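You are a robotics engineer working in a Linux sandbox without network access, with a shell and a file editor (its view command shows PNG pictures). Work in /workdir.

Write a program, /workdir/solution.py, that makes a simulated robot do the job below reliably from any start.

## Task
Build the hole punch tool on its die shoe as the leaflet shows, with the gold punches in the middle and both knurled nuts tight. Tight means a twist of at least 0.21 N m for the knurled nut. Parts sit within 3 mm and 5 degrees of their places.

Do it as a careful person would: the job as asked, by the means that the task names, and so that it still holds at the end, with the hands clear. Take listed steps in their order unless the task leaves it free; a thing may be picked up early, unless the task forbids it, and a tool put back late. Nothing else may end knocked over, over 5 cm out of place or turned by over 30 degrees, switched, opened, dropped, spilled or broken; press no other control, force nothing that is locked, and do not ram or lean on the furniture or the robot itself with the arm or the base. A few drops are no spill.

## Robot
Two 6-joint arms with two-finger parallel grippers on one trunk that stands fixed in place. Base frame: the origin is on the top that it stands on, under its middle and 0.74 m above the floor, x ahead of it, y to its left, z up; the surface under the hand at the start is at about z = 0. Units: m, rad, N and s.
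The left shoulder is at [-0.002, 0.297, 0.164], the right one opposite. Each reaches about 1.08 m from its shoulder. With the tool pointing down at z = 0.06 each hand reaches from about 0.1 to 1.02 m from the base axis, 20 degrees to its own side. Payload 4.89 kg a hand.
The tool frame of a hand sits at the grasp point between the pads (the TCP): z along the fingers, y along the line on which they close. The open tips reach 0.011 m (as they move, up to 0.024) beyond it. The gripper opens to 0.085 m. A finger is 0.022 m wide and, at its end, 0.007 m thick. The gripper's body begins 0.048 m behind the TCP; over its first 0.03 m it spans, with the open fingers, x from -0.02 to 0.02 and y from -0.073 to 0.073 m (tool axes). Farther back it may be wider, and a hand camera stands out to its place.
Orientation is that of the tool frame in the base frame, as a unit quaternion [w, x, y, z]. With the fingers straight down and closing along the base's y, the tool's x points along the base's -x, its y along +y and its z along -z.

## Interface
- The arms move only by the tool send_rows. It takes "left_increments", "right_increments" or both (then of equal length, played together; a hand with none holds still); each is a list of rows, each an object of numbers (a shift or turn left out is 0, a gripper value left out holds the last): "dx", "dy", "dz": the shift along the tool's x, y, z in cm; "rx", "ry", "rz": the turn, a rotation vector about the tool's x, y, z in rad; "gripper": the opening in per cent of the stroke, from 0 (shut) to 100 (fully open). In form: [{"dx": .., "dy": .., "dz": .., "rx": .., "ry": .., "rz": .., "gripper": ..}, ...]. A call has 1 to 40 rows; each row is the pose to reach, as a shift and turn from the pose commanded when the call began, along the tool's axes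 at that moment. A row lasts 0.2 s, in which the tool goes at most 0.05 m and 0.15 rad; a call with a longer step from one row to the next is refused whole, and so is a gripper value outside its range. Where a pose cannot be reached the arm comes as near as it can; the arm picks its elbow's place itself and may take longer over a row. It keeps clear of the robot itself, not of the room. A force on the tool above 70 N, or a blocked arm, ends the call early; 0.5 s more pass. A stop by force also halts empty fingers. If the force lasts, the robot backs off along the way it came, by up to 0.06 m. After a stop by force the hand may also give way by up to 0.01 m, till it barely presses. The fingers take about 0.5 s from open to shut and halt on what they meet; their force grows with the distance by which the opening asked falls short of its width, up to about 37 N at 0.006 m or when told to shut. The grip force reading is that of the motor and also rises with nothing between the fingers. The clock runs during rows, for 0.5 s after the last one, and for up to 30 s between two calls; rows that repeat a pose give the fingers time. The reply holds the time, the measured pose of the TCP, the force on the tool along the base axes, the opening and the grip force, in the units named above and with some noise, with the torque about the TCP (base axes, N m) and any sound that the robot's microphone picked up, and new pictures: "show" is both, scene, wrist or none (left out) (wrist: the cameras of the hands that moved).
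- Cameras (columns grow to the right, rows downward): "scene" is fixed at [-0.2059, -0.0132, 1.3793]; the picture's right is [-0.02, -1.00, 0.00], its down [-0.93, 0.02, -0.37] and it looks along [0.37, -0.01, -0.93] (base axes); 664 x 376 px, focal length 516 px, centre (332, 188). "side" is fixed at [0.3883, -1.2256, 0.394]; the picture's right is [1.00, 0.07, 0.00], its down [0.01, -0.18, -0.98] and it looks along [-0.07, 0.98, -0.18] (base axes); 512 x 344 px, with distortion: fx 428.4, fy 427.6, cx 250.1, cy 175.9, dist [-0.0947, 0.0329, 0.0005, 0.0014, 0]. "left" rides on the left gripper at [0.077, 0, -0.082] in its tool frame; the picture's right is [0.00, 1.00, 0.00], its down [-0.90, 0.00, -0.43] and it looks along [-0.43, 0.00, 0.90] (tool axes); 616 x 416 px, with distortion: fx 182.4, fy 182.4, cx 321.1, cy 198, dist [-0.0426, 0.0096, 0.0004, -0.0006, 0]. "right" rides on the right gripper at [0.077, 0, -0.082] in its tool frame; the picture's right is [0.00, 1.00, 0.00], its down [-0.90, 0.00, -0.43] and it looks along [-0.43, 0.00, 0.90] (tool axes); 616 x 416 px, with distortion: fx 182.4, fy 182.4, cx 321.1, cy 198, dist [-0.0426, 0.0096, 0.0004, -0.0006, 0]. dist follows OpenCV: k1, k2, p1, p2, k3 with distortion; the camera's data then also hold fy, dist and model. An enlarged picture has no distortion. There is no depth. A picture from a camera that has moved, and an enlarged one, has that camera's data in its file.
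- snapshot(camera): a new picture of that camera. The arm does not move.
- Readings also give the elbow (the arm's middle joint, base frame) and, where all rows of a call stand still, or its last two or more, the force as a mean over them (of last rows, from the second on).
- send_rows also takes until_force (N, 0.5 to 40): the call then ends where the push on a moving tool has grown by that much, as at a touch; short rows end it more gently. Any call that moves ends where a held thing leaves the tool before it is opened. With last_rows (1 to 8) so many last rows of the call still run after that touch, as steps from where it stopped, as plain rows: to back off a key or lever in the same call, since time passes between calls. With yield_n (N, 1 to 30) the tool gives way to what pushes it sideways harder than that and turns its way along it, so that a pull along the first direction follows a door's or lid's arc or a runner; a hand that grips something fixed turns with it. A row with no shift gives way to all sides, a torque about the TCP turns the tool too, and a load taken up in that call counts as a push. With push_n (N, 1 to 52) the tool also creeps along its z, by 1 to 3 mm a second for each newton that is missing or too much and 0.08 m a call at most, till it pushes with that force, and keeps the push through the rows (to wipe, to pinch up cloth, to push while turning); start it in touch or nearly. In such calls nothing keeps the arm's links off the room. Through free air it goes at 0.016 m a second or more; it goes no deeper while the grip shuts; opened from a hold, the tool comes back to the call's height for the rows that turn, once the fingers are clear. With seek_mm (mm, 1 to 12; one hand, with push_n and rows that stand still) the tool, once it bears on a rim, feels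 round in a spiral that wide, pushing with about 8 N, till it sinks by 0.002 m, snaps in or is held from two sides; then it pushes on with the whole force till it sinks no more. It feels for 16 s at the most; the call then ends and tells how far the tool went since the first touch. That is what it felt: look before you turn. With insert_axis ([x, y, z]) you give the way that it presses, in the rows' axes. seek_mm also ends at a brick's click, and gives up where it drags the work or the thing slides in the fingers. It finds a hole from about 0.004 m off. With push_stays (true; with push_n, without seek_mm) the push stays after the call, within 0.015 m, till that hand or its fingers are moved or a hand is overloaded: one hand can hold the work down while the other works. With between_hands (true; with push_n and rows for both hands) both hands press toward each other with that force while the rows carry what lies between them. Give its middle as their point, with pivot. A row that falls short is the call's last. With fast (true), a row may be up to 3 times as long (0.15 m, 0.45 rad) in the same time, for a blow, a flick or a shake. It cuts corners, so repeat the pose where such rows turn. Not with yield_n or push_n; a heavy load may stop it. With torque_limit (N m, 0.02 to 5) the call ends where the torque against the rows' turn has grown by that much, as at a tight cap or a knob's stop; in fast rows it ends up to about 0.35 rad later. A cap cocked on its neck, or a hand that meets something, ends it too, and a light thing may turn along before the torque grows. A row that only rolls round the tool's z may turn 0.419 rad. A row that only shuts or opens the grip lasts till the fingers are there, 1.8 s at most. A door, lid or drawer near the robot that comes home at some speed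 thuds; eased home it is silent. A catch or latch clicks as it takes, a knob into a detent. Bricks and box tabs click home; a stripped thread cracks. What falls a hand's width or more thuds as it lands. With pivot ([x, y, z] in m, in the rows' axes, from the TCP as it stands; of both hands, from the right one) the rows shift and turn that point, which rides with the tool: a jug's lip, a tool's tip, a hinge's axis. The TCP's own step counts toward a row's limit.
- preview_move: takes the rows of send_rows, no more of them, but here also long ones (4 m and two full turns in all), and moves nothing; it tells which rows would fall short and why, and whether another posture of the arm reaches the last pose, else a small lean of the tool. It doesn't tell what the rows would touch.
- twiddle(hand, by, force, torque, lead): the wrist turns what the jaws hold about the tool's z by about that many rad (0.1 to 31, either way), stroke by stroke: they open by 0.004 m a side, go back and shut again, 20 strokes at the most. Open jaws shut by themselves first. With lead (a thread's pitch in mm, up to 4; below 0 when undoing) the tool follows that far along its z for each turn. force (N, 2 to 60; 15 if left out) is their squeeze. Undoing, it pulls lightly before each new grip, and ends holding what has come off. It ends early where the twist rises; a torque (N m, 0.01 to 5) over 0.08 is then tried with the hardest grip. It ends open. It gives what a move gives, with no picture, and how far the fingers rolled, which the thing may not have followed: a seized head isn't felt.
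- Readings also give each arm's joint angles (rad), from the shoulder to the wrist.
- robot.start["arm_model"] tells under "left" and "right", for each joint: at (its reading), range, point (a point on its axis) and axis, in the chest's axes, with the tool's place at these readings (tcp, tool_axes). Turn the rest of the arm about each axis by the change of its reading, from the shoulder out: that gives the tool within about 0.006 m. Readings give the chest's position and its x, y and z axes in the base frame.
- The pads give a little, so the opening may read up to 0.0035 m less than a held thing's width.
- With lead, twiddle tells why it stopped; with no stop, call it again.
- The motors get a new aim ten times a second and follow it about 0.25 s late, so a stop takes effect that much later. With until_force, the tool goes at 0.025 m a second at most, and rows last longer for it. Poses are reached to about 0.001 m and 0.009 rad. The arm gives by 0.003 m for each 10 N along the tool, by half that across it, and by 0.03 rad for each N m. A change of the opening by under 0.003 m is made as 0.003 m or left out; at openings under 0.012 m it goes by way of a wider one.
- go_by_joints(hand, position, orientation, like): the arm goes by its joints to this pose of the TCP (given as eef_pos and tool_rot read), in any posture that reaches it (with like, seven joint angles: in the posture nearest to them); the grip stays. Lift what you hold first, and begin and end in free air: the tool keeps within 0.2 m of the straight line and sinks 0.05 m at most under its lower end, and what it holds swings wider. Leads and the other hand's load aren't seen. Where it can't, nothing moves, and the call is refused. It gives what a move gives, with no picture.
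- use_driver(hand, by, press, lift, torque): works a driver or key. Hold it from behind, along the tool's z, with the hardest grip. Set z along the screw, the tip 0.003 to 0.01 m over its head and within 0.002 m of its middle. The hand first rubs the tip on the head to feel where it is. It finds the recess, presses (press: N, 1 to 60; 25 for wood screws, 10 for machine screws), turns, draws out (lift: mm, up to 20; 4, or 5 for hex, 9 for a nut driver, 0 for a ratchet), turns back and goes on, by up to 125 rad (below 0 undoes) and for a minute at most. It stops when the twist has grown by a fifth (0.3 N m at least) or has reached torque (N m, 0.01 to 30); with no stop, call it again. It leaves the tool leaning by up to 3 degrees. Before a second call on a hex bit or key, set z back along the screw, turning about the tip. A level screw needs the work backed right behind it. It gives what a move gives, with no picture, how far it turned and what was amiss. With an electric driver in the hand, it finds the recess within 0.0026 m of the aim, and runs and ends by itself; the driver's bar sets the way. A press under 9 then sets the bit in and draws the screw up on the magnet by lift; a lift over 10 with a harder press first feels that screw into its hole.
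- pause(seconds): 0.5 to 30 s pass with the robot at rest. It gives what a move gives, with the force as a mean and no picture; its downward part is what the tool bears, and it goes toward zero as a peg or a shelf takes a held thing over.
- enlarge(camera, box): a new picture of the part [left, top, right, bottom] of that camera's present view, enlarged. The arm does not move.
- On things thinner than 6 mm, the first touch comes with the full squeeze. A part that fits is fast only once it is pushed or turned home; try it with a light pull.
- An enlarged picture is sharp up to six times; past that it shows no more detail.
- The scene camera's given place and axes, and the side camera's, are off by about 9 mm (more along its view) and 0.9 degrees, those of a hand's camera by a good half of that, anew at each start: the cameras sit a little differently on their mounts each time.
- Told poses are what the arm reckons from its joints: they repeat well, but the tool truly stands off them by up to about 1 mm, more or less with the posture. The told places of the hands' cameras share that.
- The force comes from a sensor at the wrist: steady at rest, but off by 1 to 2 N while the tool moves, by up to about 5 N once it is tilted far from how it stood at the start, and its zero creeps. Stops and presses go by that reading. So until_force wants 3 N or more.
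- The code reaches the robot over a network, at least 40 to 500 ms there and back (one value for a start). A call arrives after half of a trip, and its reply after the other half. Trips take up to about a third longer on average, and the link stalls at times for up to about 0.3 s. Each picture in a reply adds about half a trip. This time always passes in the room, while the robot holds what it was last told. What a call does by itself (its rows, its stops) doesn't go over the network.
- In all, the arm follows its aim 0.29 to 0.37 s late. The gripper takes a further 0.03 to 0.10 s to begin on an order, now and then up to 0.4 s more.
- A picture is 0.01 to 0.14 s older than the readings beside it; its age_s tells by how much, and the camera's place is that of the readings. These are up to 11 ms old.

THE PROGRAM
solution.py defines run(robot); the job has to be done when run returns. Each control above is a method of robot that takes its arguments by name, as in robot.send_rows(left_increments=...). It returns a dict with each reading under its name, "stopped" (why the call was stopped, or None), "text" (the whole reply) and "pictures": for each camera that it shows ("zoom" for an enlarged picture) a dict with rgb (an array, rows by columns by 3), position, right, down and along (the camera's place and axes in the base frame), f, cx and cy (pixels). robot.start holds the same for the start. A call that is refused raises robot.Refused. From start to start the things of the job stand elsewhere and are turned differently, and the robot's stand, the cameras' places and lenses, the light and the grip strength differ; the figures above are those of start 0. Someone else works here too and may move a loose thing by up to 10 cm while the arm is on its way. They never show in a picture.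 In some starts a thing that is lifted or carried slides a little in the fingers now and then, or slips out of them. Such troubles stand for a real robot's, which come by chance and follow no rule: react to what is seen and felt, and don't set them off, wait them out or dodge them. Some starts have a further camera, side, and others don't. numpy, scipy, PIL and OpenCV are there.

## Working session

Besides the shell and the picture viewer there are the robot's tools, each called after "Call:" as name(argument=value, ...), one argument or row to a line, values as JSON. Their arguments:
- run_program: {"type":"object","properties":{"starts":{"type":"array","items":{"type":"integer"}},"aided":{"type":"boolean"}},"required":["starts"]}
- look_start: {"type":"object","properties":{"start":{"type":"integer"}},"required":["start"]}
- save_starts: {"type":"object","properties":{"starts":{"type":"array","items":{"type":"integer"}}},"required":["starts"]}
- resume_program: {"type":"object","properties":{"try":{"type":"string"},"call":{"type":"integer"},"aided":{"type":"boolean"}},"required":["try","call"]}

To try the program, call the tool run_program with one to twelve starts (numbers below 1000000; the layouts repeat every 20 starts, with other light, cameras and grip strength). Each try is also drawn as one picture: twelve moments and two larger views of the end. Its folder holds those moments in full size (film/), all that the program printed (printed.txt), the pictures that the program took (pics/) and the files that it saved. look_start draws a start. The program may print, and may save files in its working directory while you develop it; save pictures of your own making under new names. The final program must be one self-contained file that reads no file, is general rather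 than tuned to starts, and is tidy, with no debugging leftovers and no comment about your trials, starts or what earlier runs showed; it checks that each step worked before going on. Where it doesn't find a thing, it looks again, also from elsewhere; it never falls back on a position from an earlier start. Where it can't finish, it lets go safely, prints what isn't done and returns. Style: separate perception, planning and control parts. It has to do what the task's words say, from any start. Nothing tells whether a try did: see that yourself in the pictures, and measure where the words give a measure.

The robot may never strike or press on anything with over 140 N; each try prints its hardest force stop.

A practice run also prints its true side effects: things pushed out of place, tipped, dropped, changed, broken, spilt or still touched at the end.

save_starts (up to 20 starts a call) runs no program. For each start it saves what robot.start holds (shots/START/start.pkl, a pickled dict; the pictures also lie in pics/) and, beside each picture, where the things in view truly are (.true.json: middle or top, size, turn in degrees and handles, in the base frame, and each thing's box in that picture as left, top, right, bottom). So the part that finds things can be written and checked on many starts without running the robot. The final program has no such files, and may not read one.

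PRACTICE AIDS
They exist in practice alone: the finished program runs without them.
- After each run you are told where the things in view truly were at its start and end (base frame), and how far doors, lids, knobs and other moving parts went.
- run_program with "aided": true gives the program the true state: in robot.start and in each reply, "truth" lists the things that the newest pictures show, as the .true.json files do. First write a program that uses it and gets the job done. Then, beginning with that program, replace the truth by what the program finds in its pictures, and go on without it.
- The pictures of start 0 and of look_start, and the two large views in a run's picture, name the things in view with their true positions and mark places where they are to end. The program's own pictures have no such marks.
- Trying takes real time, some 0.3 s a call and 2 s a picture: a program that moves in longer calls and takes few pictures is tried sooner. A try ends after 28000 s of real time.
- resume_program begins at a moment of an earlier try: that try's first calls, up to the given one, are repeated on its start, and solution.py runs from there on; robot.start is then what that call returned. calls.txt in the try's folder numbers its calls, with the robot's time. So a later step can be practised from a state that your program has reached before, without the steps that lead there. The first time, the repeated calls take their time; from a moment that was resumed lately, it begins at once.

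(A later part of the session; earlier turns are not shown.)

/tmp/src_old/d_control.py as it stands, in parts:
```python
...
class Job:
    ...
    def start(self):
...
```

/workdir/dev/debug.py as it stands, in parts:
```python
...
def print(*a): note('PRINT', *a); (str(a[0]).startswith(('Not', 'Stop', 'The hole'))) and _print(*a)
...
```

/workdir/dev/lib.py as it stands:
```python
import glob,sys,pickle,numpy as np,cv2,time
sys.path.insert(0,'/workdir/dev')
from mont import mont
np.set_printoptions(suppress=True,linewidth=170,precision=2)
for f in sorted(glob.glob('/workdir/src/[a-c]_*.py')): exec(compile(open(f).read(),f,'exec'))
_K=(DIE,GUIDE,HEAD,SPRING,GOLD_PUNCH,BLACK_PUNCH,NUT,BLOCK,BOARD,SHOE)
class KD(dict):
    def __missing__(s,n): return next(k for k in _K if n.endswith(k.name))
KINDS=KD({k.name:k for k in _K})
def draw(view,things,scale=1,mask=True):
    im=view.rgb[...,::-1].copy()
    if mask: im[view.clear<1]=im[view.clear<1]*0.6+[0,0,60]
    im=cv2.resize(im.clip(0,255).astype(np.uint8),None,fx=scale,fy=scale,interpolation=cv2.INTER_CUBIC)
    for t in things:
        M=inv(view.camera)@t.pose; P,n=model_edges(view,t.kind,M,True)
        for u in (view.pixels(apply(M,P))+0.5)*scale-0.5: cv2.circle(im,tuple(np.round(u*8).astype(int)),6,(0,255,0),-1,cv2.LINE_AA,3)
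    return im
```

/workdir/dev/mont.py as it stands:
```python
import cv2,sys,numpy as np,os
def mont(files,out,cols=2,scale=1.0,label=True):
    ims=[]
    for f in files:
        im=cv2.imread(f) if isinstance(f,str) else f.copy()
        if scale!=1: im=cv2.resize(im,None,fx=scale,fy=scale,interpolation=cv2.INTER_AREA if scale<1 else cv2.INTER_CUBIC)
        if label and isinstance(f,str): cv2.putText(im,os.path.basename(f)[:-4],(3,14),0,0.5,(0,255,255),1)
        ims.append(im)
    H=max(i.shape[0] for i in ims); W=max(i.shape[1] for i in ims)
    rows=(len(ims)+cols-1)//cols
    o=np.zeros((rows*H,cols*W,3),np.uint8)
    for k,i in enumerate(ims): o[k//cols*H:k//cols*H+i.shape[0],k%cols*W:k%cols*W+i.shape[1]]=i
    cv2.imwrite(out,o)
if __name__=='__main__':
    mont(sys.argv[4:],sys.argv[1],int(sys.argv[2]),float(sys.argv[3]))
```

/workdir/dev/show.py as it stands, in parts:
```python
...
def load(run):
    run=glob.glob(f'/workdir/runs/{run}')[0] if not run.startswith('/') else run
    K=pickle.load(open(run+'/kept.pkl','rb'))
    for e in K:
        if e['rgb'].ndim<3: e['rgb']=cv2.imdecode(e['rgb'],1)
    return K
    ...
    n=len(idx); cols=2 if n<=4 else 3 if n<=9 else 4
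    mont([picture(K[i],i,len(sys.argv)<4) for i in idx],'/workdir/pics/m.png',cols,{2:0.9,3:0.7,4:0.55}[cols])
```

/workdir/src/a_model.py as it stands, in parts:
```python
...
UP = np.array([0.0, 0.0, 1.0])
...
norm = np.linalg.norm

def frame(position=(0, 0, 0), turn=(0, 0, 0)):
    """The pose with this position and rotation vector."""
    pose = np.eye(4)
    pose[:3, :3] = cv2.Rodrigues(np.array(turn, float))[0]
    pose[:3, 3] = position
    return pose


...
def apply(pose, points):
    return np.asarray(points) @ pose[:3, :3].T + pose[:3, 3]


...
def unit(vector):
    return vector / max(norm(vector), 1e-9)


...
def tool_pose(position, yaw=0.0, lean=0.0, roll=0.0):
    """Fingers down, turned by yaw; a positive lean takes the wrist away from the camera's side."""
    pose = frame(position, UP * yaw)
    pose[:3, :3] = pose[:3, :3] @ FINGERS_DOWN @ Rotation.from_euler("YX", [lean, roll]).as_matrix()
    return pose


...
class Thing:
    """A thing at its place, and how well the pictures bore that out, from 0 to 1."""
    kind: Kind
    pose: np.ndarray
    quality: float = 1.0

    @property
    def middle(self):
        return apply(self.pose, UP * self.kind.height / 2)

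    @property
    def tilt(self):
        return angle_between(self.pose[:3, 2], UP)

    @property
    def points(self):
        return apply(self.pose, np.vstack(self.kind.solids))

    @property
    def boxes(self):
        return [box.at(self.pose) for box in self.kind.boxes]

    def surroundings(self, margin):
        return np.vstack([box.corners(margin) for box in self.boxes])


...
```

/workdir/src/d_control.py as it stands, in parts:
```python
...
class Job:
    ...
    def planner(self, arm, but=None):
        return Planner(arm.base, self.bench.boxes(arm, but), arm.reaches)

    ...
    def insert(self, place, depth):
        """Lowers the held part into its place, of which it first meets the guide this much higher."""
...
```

View /workdir/runs/023_start110/film.png

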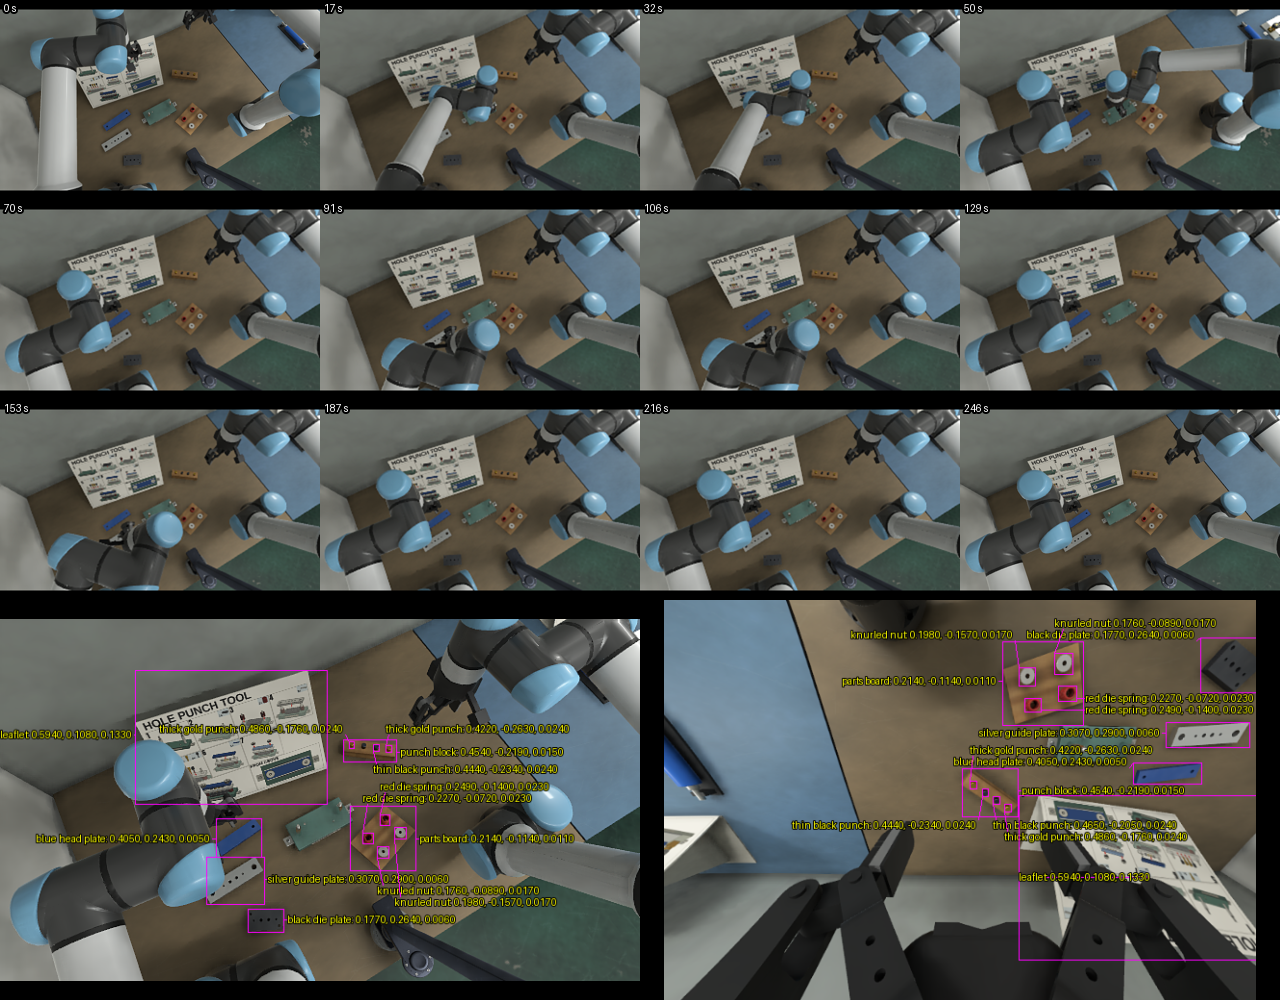

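```bash
cd /workdir && sed -n '/^die plate/,$p' runs/023_start110/notes.txt | head -6 | cut -c1-250; grep -v "PRINT\|stock" runs/023_start112/notes.txt | grep -i "stop " | grep -v "feel\|twist" | cut -c1-200 | head; grep -i "stop " runs/023_start100/notes.txt | grep -v "feel\|twist" | cut -c1-200 | head -5
```

```text
die plate 70.00 cpu 3.74
  move die plate [176.1 263.2   6. ] tilt 0 yaw -116 q 0.92 | grasp [-116.3   28.6   -0. ] w 50/74 | to seat [330.3  19.8  26. ] [-90.3  28.6  -0. ]
      stop advance  the arm was blocked (forearm on something outsi |  [178.6 247.8 338.3] [-0.3  0.6 -0.7] w 74.4
PRINT The die plate: the left arm did not get to where it was sent
  stock die plate [176.1 263.3   6. ] tilt 0 yaw -116 q 0.93
  stock guide plate [306.9 289.    6. ] tilt 0 yaw -86 q 0.97
      stop bring None | thud [330.  -39.2 148.8] [-1.3 -0.1 -0.6] w 30.3
      stop bring None | thud [329.8  49.8 145.5] [-0.6 -1.2 -1.9] w 22.4
      stop advance  the force on the tool passed its limit at 91 N  |  [ 301.7 -218.7  335. ] [-2.5  3.5 -1.2] w 54.4
      stop   the force on the tool passed its limit at 87 N  |  [ 303.7 -211.4  407.5] [-1.9  0.2  0.5] w 62.6
```

```bash
cd /workdir && cat > /tmp/a.py <<'E'
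import sys; sys.path.insert(0,'/workdir/dev')
from lib import *
ims=[]
for s in range(20):
    st=pickle.load(open(f'/workdir/shots/{s}/start.pkl','rb')); p=st['pictures']['scene']; im=p['rgb'][...,::-1].copy()
    R=np.array([p['right'],p['down'],p['along']])
    def pr(P): q=R@(np.array(P)-p['position']); return (int(q[0]/q[2]*p['f']+p['cx']),int(q[1]/q[2]*p['f']+p['cy']))
    for y in (0.6,0.7,-0.6,-0.7): cv2.line(im,pr([-0.1,y,0]),pr([0.8,y,0]),(0,0,255) if abs(y)<0.65 else (0,255,0),1)
    cv2.line(im,pr([0.8,-0.7,0]),pr([0.8,0.7,0]),(0,255,0),1)
    cv2.putText(im,str(s),(5,30),0,1,(0,255,255),2); ims.append(cv2.resize(im,(664,376)))
mont(ims,'/workdir/pics/m.png',4,0.6)
E
python3 /tmp/a.py
```

```text
(no output)
```

View /workdir/pics/m.png

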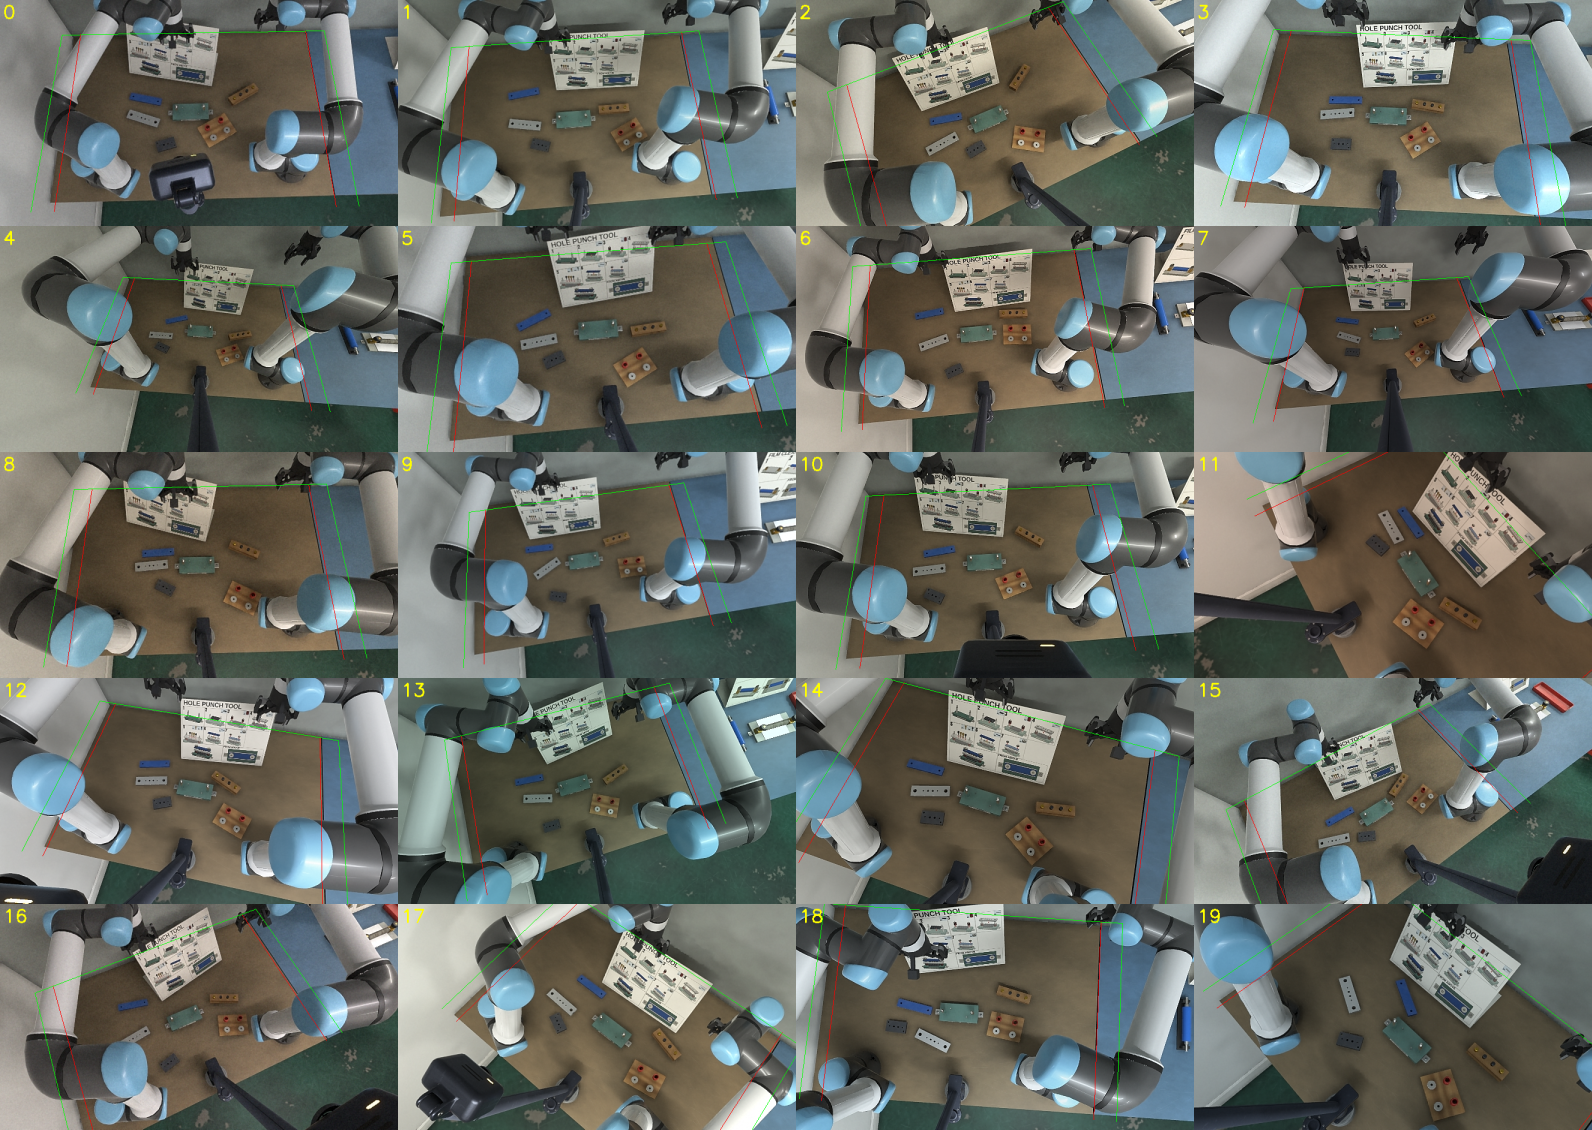

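```bash
cd /workdir && cat > /tmp/ik.py <<'E'
import sys; sys.path.insert(0,'/workdir/dev')
from lib import *
def arm_points(base, tool):
    side=np.sign(base[1])
    wrist=apply(tool,(0,0,-0.242)); way=(wrist-base)*[1,1,0]
    ahead=apply(frame(turn=UP*side*np.arcsin(min(1,0.134/norm(way)))),unit(way)); outward=side*np.cross(UP,ahead)
    joint=wrist-0.1*side*unit(np.cross(tool[:3,2],outward))+0.127*outward
    span=joint+0.007*outward-(base+UP*0.164); L=norm(span)
    ang=np.arctan2(span[2],span@ahead)+np.arccos(np.clip((0.425**2+L*L-0.392**2)/(2*0.425*L),-1,1))
    elbow=base+UP*0.164+0.425*(np.cos(ang)*ahead+np.sin(ang)*UP)-0.007*outward
    return elbow,joint,outward
if __name__=='__main__':
  for s in (0,3,10):
    st=pickle.load(open(f'/workdir/shots/{s}/start.pkl','rb'))
    for h in ('left','right'):
        w,x,y,z=st[h+'_tool_rot']; T=frame(st[h+'_eef_pos'],Rotation.from_quat([x,y,z,w]).as_rotvec())
        b=np.array(st['arm_model'][h]['point'][0]); e,j,o=arm_points(b,T); print(s,h,b,e*1000,np.array(st[h+'_elbow'])*1000,j*1000,np.array(st['arm_model'][h]['point'][4])*1000+[0,0,164])
  b=np.array([0.06,0.42,0])
  for z in (0.338,0.3,0.25,0.2,0.15,0.09,0.03):
    e,j,o=arm_points(b,tool_pose((0.1786,0.2478,z),np.radians(-116),0.5)); print(z,e*1000,o)
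  for p,yaw in (((0.33,0.26,0.34),0),((0.33,0.12,0.32),-90),((0.24,0.10,0.34),70),((0.2,0.26,0.34),-90),((0.15,0.18,0.34),-90),((0.22,0.234,0.34),-90),((0.3,0.3,0.34),-90)):
    e,j,o=arm_points(b,tool_pose(p,np.radians(yaw))); print(p,e*1000,o)
E
python3 /tmp/ik.py; grep -h "move die" runs/02[0-3]*/notes.txt | cut -c1-100 | sort -u | head -30
```

```text
0 left [0.06 0.42 0.  ] [ 90.82 396.58 587.29] [ 91.3 397.  587.1] [438.57 220.76 629.92] [438.6 221.1 629.9]
0 right [ 0.06 -0.42  0.  ] [  30.   -411.39  587.91] [  29.9 -411.   588.2] [ 419.38 -432.19  628.  ] [ 419.8 -432.1  628.3]
3 left [0.06 0.42 0.  ] [ 89.89 405.46 587.76] [ 89.9 405.  588.1] [469.83 312.27 612.7 ] [469.6 312.2 612.6]
3 right [ 0.06 -0.42  0.  ] [  36.38 -415.59  588.38] [  36.9 -416.1  588. ] [ 423.51 -372.4   544.5 ] [ 423.7 -372.5  544.5]
10 left [0.06 0.42 0.  ] [ 79.05 408.67 588.48] [ 79.1 409.1 589. ] [461.43 325.03 609.89] [461.  325.1 609.9]
10 right [ 0.06 -0.42  0.  ] [ 114.6  -423.15  585.52] [ 114.7 -423.1  586. ] [ 497.64 -495.23  543.66] [ 498.  -495.   543.7]
0.338 [-102.17  590.57  517.95] [ 0.74  0.67 -0.  ]
0.3 [-104.3   592.95  515.81] [ 0.74  0.67 -0.  ]
0.25 [-103.55  592.11  516.57] [ 0.74  0.67 -0.  ]
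0.2 [-97.57 585.43 522.44] [ 0.74  0.67 -0.  ]
0.15 [-84.07 570.37 534.55] [ 0.74  0.67 -0.  ]
0.09 [-52.36 534.96 557.49] [ 0.74  0.67 -0.  ]
0.03 [  6.06 469.73 582.68] [ 0.74  0.67 -0.  ]
(0.33, 0.26, 0.34) [-145.24  432.28  536.02] [ 0.09  1.   -0.  ]
(0.33, 0.12, 0.32) [-40.87 467.07 574.22] [ 0.48  0.88 -0.  ]
(0.24, 0.1, 0.34) [-60.34 509.24 561.78] [ 0.63  0.77 -0.  ]
(0.2, 0.26, 0.34) [-243.6   465.03  458.07] [ 0.17  0.99 -0.  ]
(0.15, 0.18, 0.34) [-152.67  576.84  496.94] [ 0.61  0.79 -0.  ]
(0.22, 0.234, 0.34) [-206.08  489.98  488.  ] [ 0.28  0.96 -0.  ]
(0.3, 0.3, 0.34) [-191.26  398.08  506.14] [-0.06  1.    0.  ]
  move die plate [145.5 149.1   6. ] tilt 0 yaw -70 q 0.87 | grasp [-70.2   0.   -0. ] w 50/74 | to 
  move die plate [150.  175.2   6. ] tilt 0 yaw -76 q 0.92 | grasp [-75.6   0.   -0. ] w 50/74 | to 
  move die plate [150.1 193.4   6. ] tilt 0 yaw -90 q 0.93 | grasp [-90.1  11.5  -0. ] w 50/74 | to 
  move die plate [152.6 185.6   6. ] tilt 0 yaw -108 q 0.91 | grasp [-107.5   11.5   -0. ] w 50/74 |
  move die plate [172.9 135.3   6. ] tilt 0 yaw -75 q 0.89 | grasp [-75.2   0.   -0. ] w 50/74 | to 
  move die plate [173.4 134.5   6. ] tilt 0 yaw -75 q 0.78 | grasp [-75.3   0.   -0. ] w 50/74 | to 
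  move die plate [176.  263.3   6. ] tilt 0 yaw -116 q 0.92 | grasp [-116.3   28.6   -0. ] w 50/74 |
  move die plate [176.  263.5   6. ] tilt 0 yaw -116 q 0.93 | grasp [-116.3   28.6   -0. ] w 50/74 |
  move die plate [176.1 263.2   6. ] tilt 0 yaw -116 q 0.92 | grasp [-116.3   28.6   -0. ] w 50/74 |
  move die plate [176.1 263.3   6. ] tilt 0 yaw -116 q 0.93 | grasp [-116.3   28.6    0. ] w 50/74 |
  move die plate [176.2 263.3   6. ] tilt 0 yaw -116 q 0.93 | grasp [-116.3   28.6   -0. ] w 50/74 |
  move die plate [176.2 263.5   6. ] tilt 0 yaw -116 q 0.92 | grasp [-116.2   28.6   -0. ] w 50/74 |
  move die plate [176.2 263.6   6. ] tilt 0 yaw -116 q 0.92 | grasp [-116.3   28.6   -0. ] w 50/74 |
  move die plate [176.2 263.6   6. ] tilt 0 yaw -116 q 0.94 | grasp [-116.2   28.6   -0. ] w 50/74 |
  move die plate [176.3 263.5   6. ] tilt 0 yaw -116 q 0.94 | grasp [-116.2   28.6   -0. ] w 50/74 |
  move die plate [176.4 263.4   6. ] tilt 0 yaw -116 q 0.94 | grasp [-116.3   28.6   -0. ] w 50/74 |
  move die plate [176.4 263.6   6. ] tilt 0 yaw -116 q 0.94 | grasp [-116.2   28.6   -0. ] w 50/74 |
  move die plate [176.5 263.5   6. ] tilt 0 yaw -116 q 0.94 | grasp [-116.2   28.6   -0. ] w 50/74 |
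  move die plate [180.6 159.7   6. ] tilt 0 yaw -59 q 0.93 | grasp [-59.2   0.   -0. ] w 50/74 | to 
  move die plate [185.8 222.4   6. ] tilt 0 yaw -89 q 0.81 | grasp [-89.2  11.5  -0. ] w 50/74 | to 
  move die plate [187.4 223.4   6. ] tilt 0 yaw -89 q 0.90 | grasp [-89.2  11.5  -0. ] w 50/74 | to 
  move die plate [198.  259.2   6. ] tilt 0 yaw -112 q 0.99 | grasp [-112.1   20.1   -0. ] w 50/74 |
  move die plate [199.2 259.5   6. ] tilt 0 yaw -112 q 0.99 | grasp [-112.1   20.1   -0. ] w 50/74 |
  move die plate [202.2 183.9   6. ] tilt 0 yaw -78 q 0.98 | grasp [-77.6   0.   -0. ] w 50/74 | to 
  move die plate [203.  231.6   6. ] tilt 0 yaw -114 q 0.99 | grasp [-114.4   20.1   -0. ] w 50/74 |
  move die plate [214.2 216.9   6. ] tilt 0 yaw -70 q 0.93 | grasp [-69.9  11.5   0. ] w 50/74 | to 
  move die plate [214.5 184.3   6. ] tilt 0 yaw -106 q 1.00 | grasp [-106.5    0.    -0. ] w 50/74 |
  move die plate [218.9 131.5   6. ] tilt 0 yaw -84 q 0.95 | grasp [-83.5   0.   -0. ] w 50/74 | to 
  move die plate [219.4 233.6   6. ] tilt 0 yaw -98 q 0.87 | grasp [-97.9  11.5   0. ] w 50/74 | to 
  move die plate [221.7 171.    6. ] tilt 0 yaw -118 q 0.99 | grasp [-118.2    0.    -0. ] w 50/74 |
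```

```bash
cd /workdir
python3 dev/stat.py 023 | grep -v "on purpose" | sed -n '/023_start113/,$p' | awk '!s[$0]++' | cut -c1-150 | head -40; grep -n "solved" runs/023_start113/notes.txt | head -3 >/dev/null; python3 dev/show.py 023_start112 174,175,176,216,217,218,219,220,221
```

```text
023_start113 FAILED grip 37.10 seeks 0
  right gold punch #44 verify [-0.2  0.   0.2] q 0.47
 INJ drop gold punch at [331.7 -37.4 165.1]
 #52 solved 3 of 3 gold punch [ 333.1 -155.1    6.2] tilt 83 yaw 106 q 0.90
 NO MOVE gold punch [ 333.1 -155.1    6.2] tilt 83 yaw 106 q 0.90
 SHOVE None
 PRINT The left gold punch: the fingers can't get at it
 PRINT Stopped: the left gold punch could not be fitted
 PRINT Not done: left gold punch, right black punch, left black punch, head plate, right nut, left nut
023_start116 OK grip 33.80 seeks 0
 INJ drop spring at [ 258.7 -151.1  148.7]
 #32 solved 3 of 3 spring [ 283.6 -181.3   12.6] tilt 85 yaw 111 q 0.73
  | grasp [92.1 28.6 -0. ] w 24/30 | to seat [330.7 -41.6 47. ] [135. -56.6 -0. ]
 INJ drop gold punch at [ 363.5 -163.8  164.6]
 #62 solved 3 of 3 gold punch [ 363.6 -165.3   25. ] tilt 0 yaw 4 q 0.67
  slip at |  [ 363.4 -164.4  102.2] [-0.4 -0.2  0. ] w 0.0
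 PRINT The left gold punch: it slipped out of the fingers
 #71 solved 3 of 3 gold punch [ 364.4 -164.9   25. ] tilt 0 yaw -0 q 0.64
  left gold punch #76 check_grasp [-0.   0.  -8.2] q 0.97
 INJ drop black punch at [ 333.5 -229.6  133. ]
 #86 solved 2 of 3 black punch [501.9 123.9  67.4] tilt 88 yaw -105 q 0.06
 #89 solved 2 of 3 black punch [ 332.9 -230.4   25.2] tilt 0 yaw 106 q 0.59
  | grasp [75. 11.5 -0. ] w 30/54 | to table [ 420. -100. 8.5] [90. 11.5 -0. ]
 INJ drop nut at [ 331.8 -137.2   83.1]
 #119 solved 3 of 3 nut [ 299.8 -144.1    8.5] tilt 0 yaw -4 q 0.71
```

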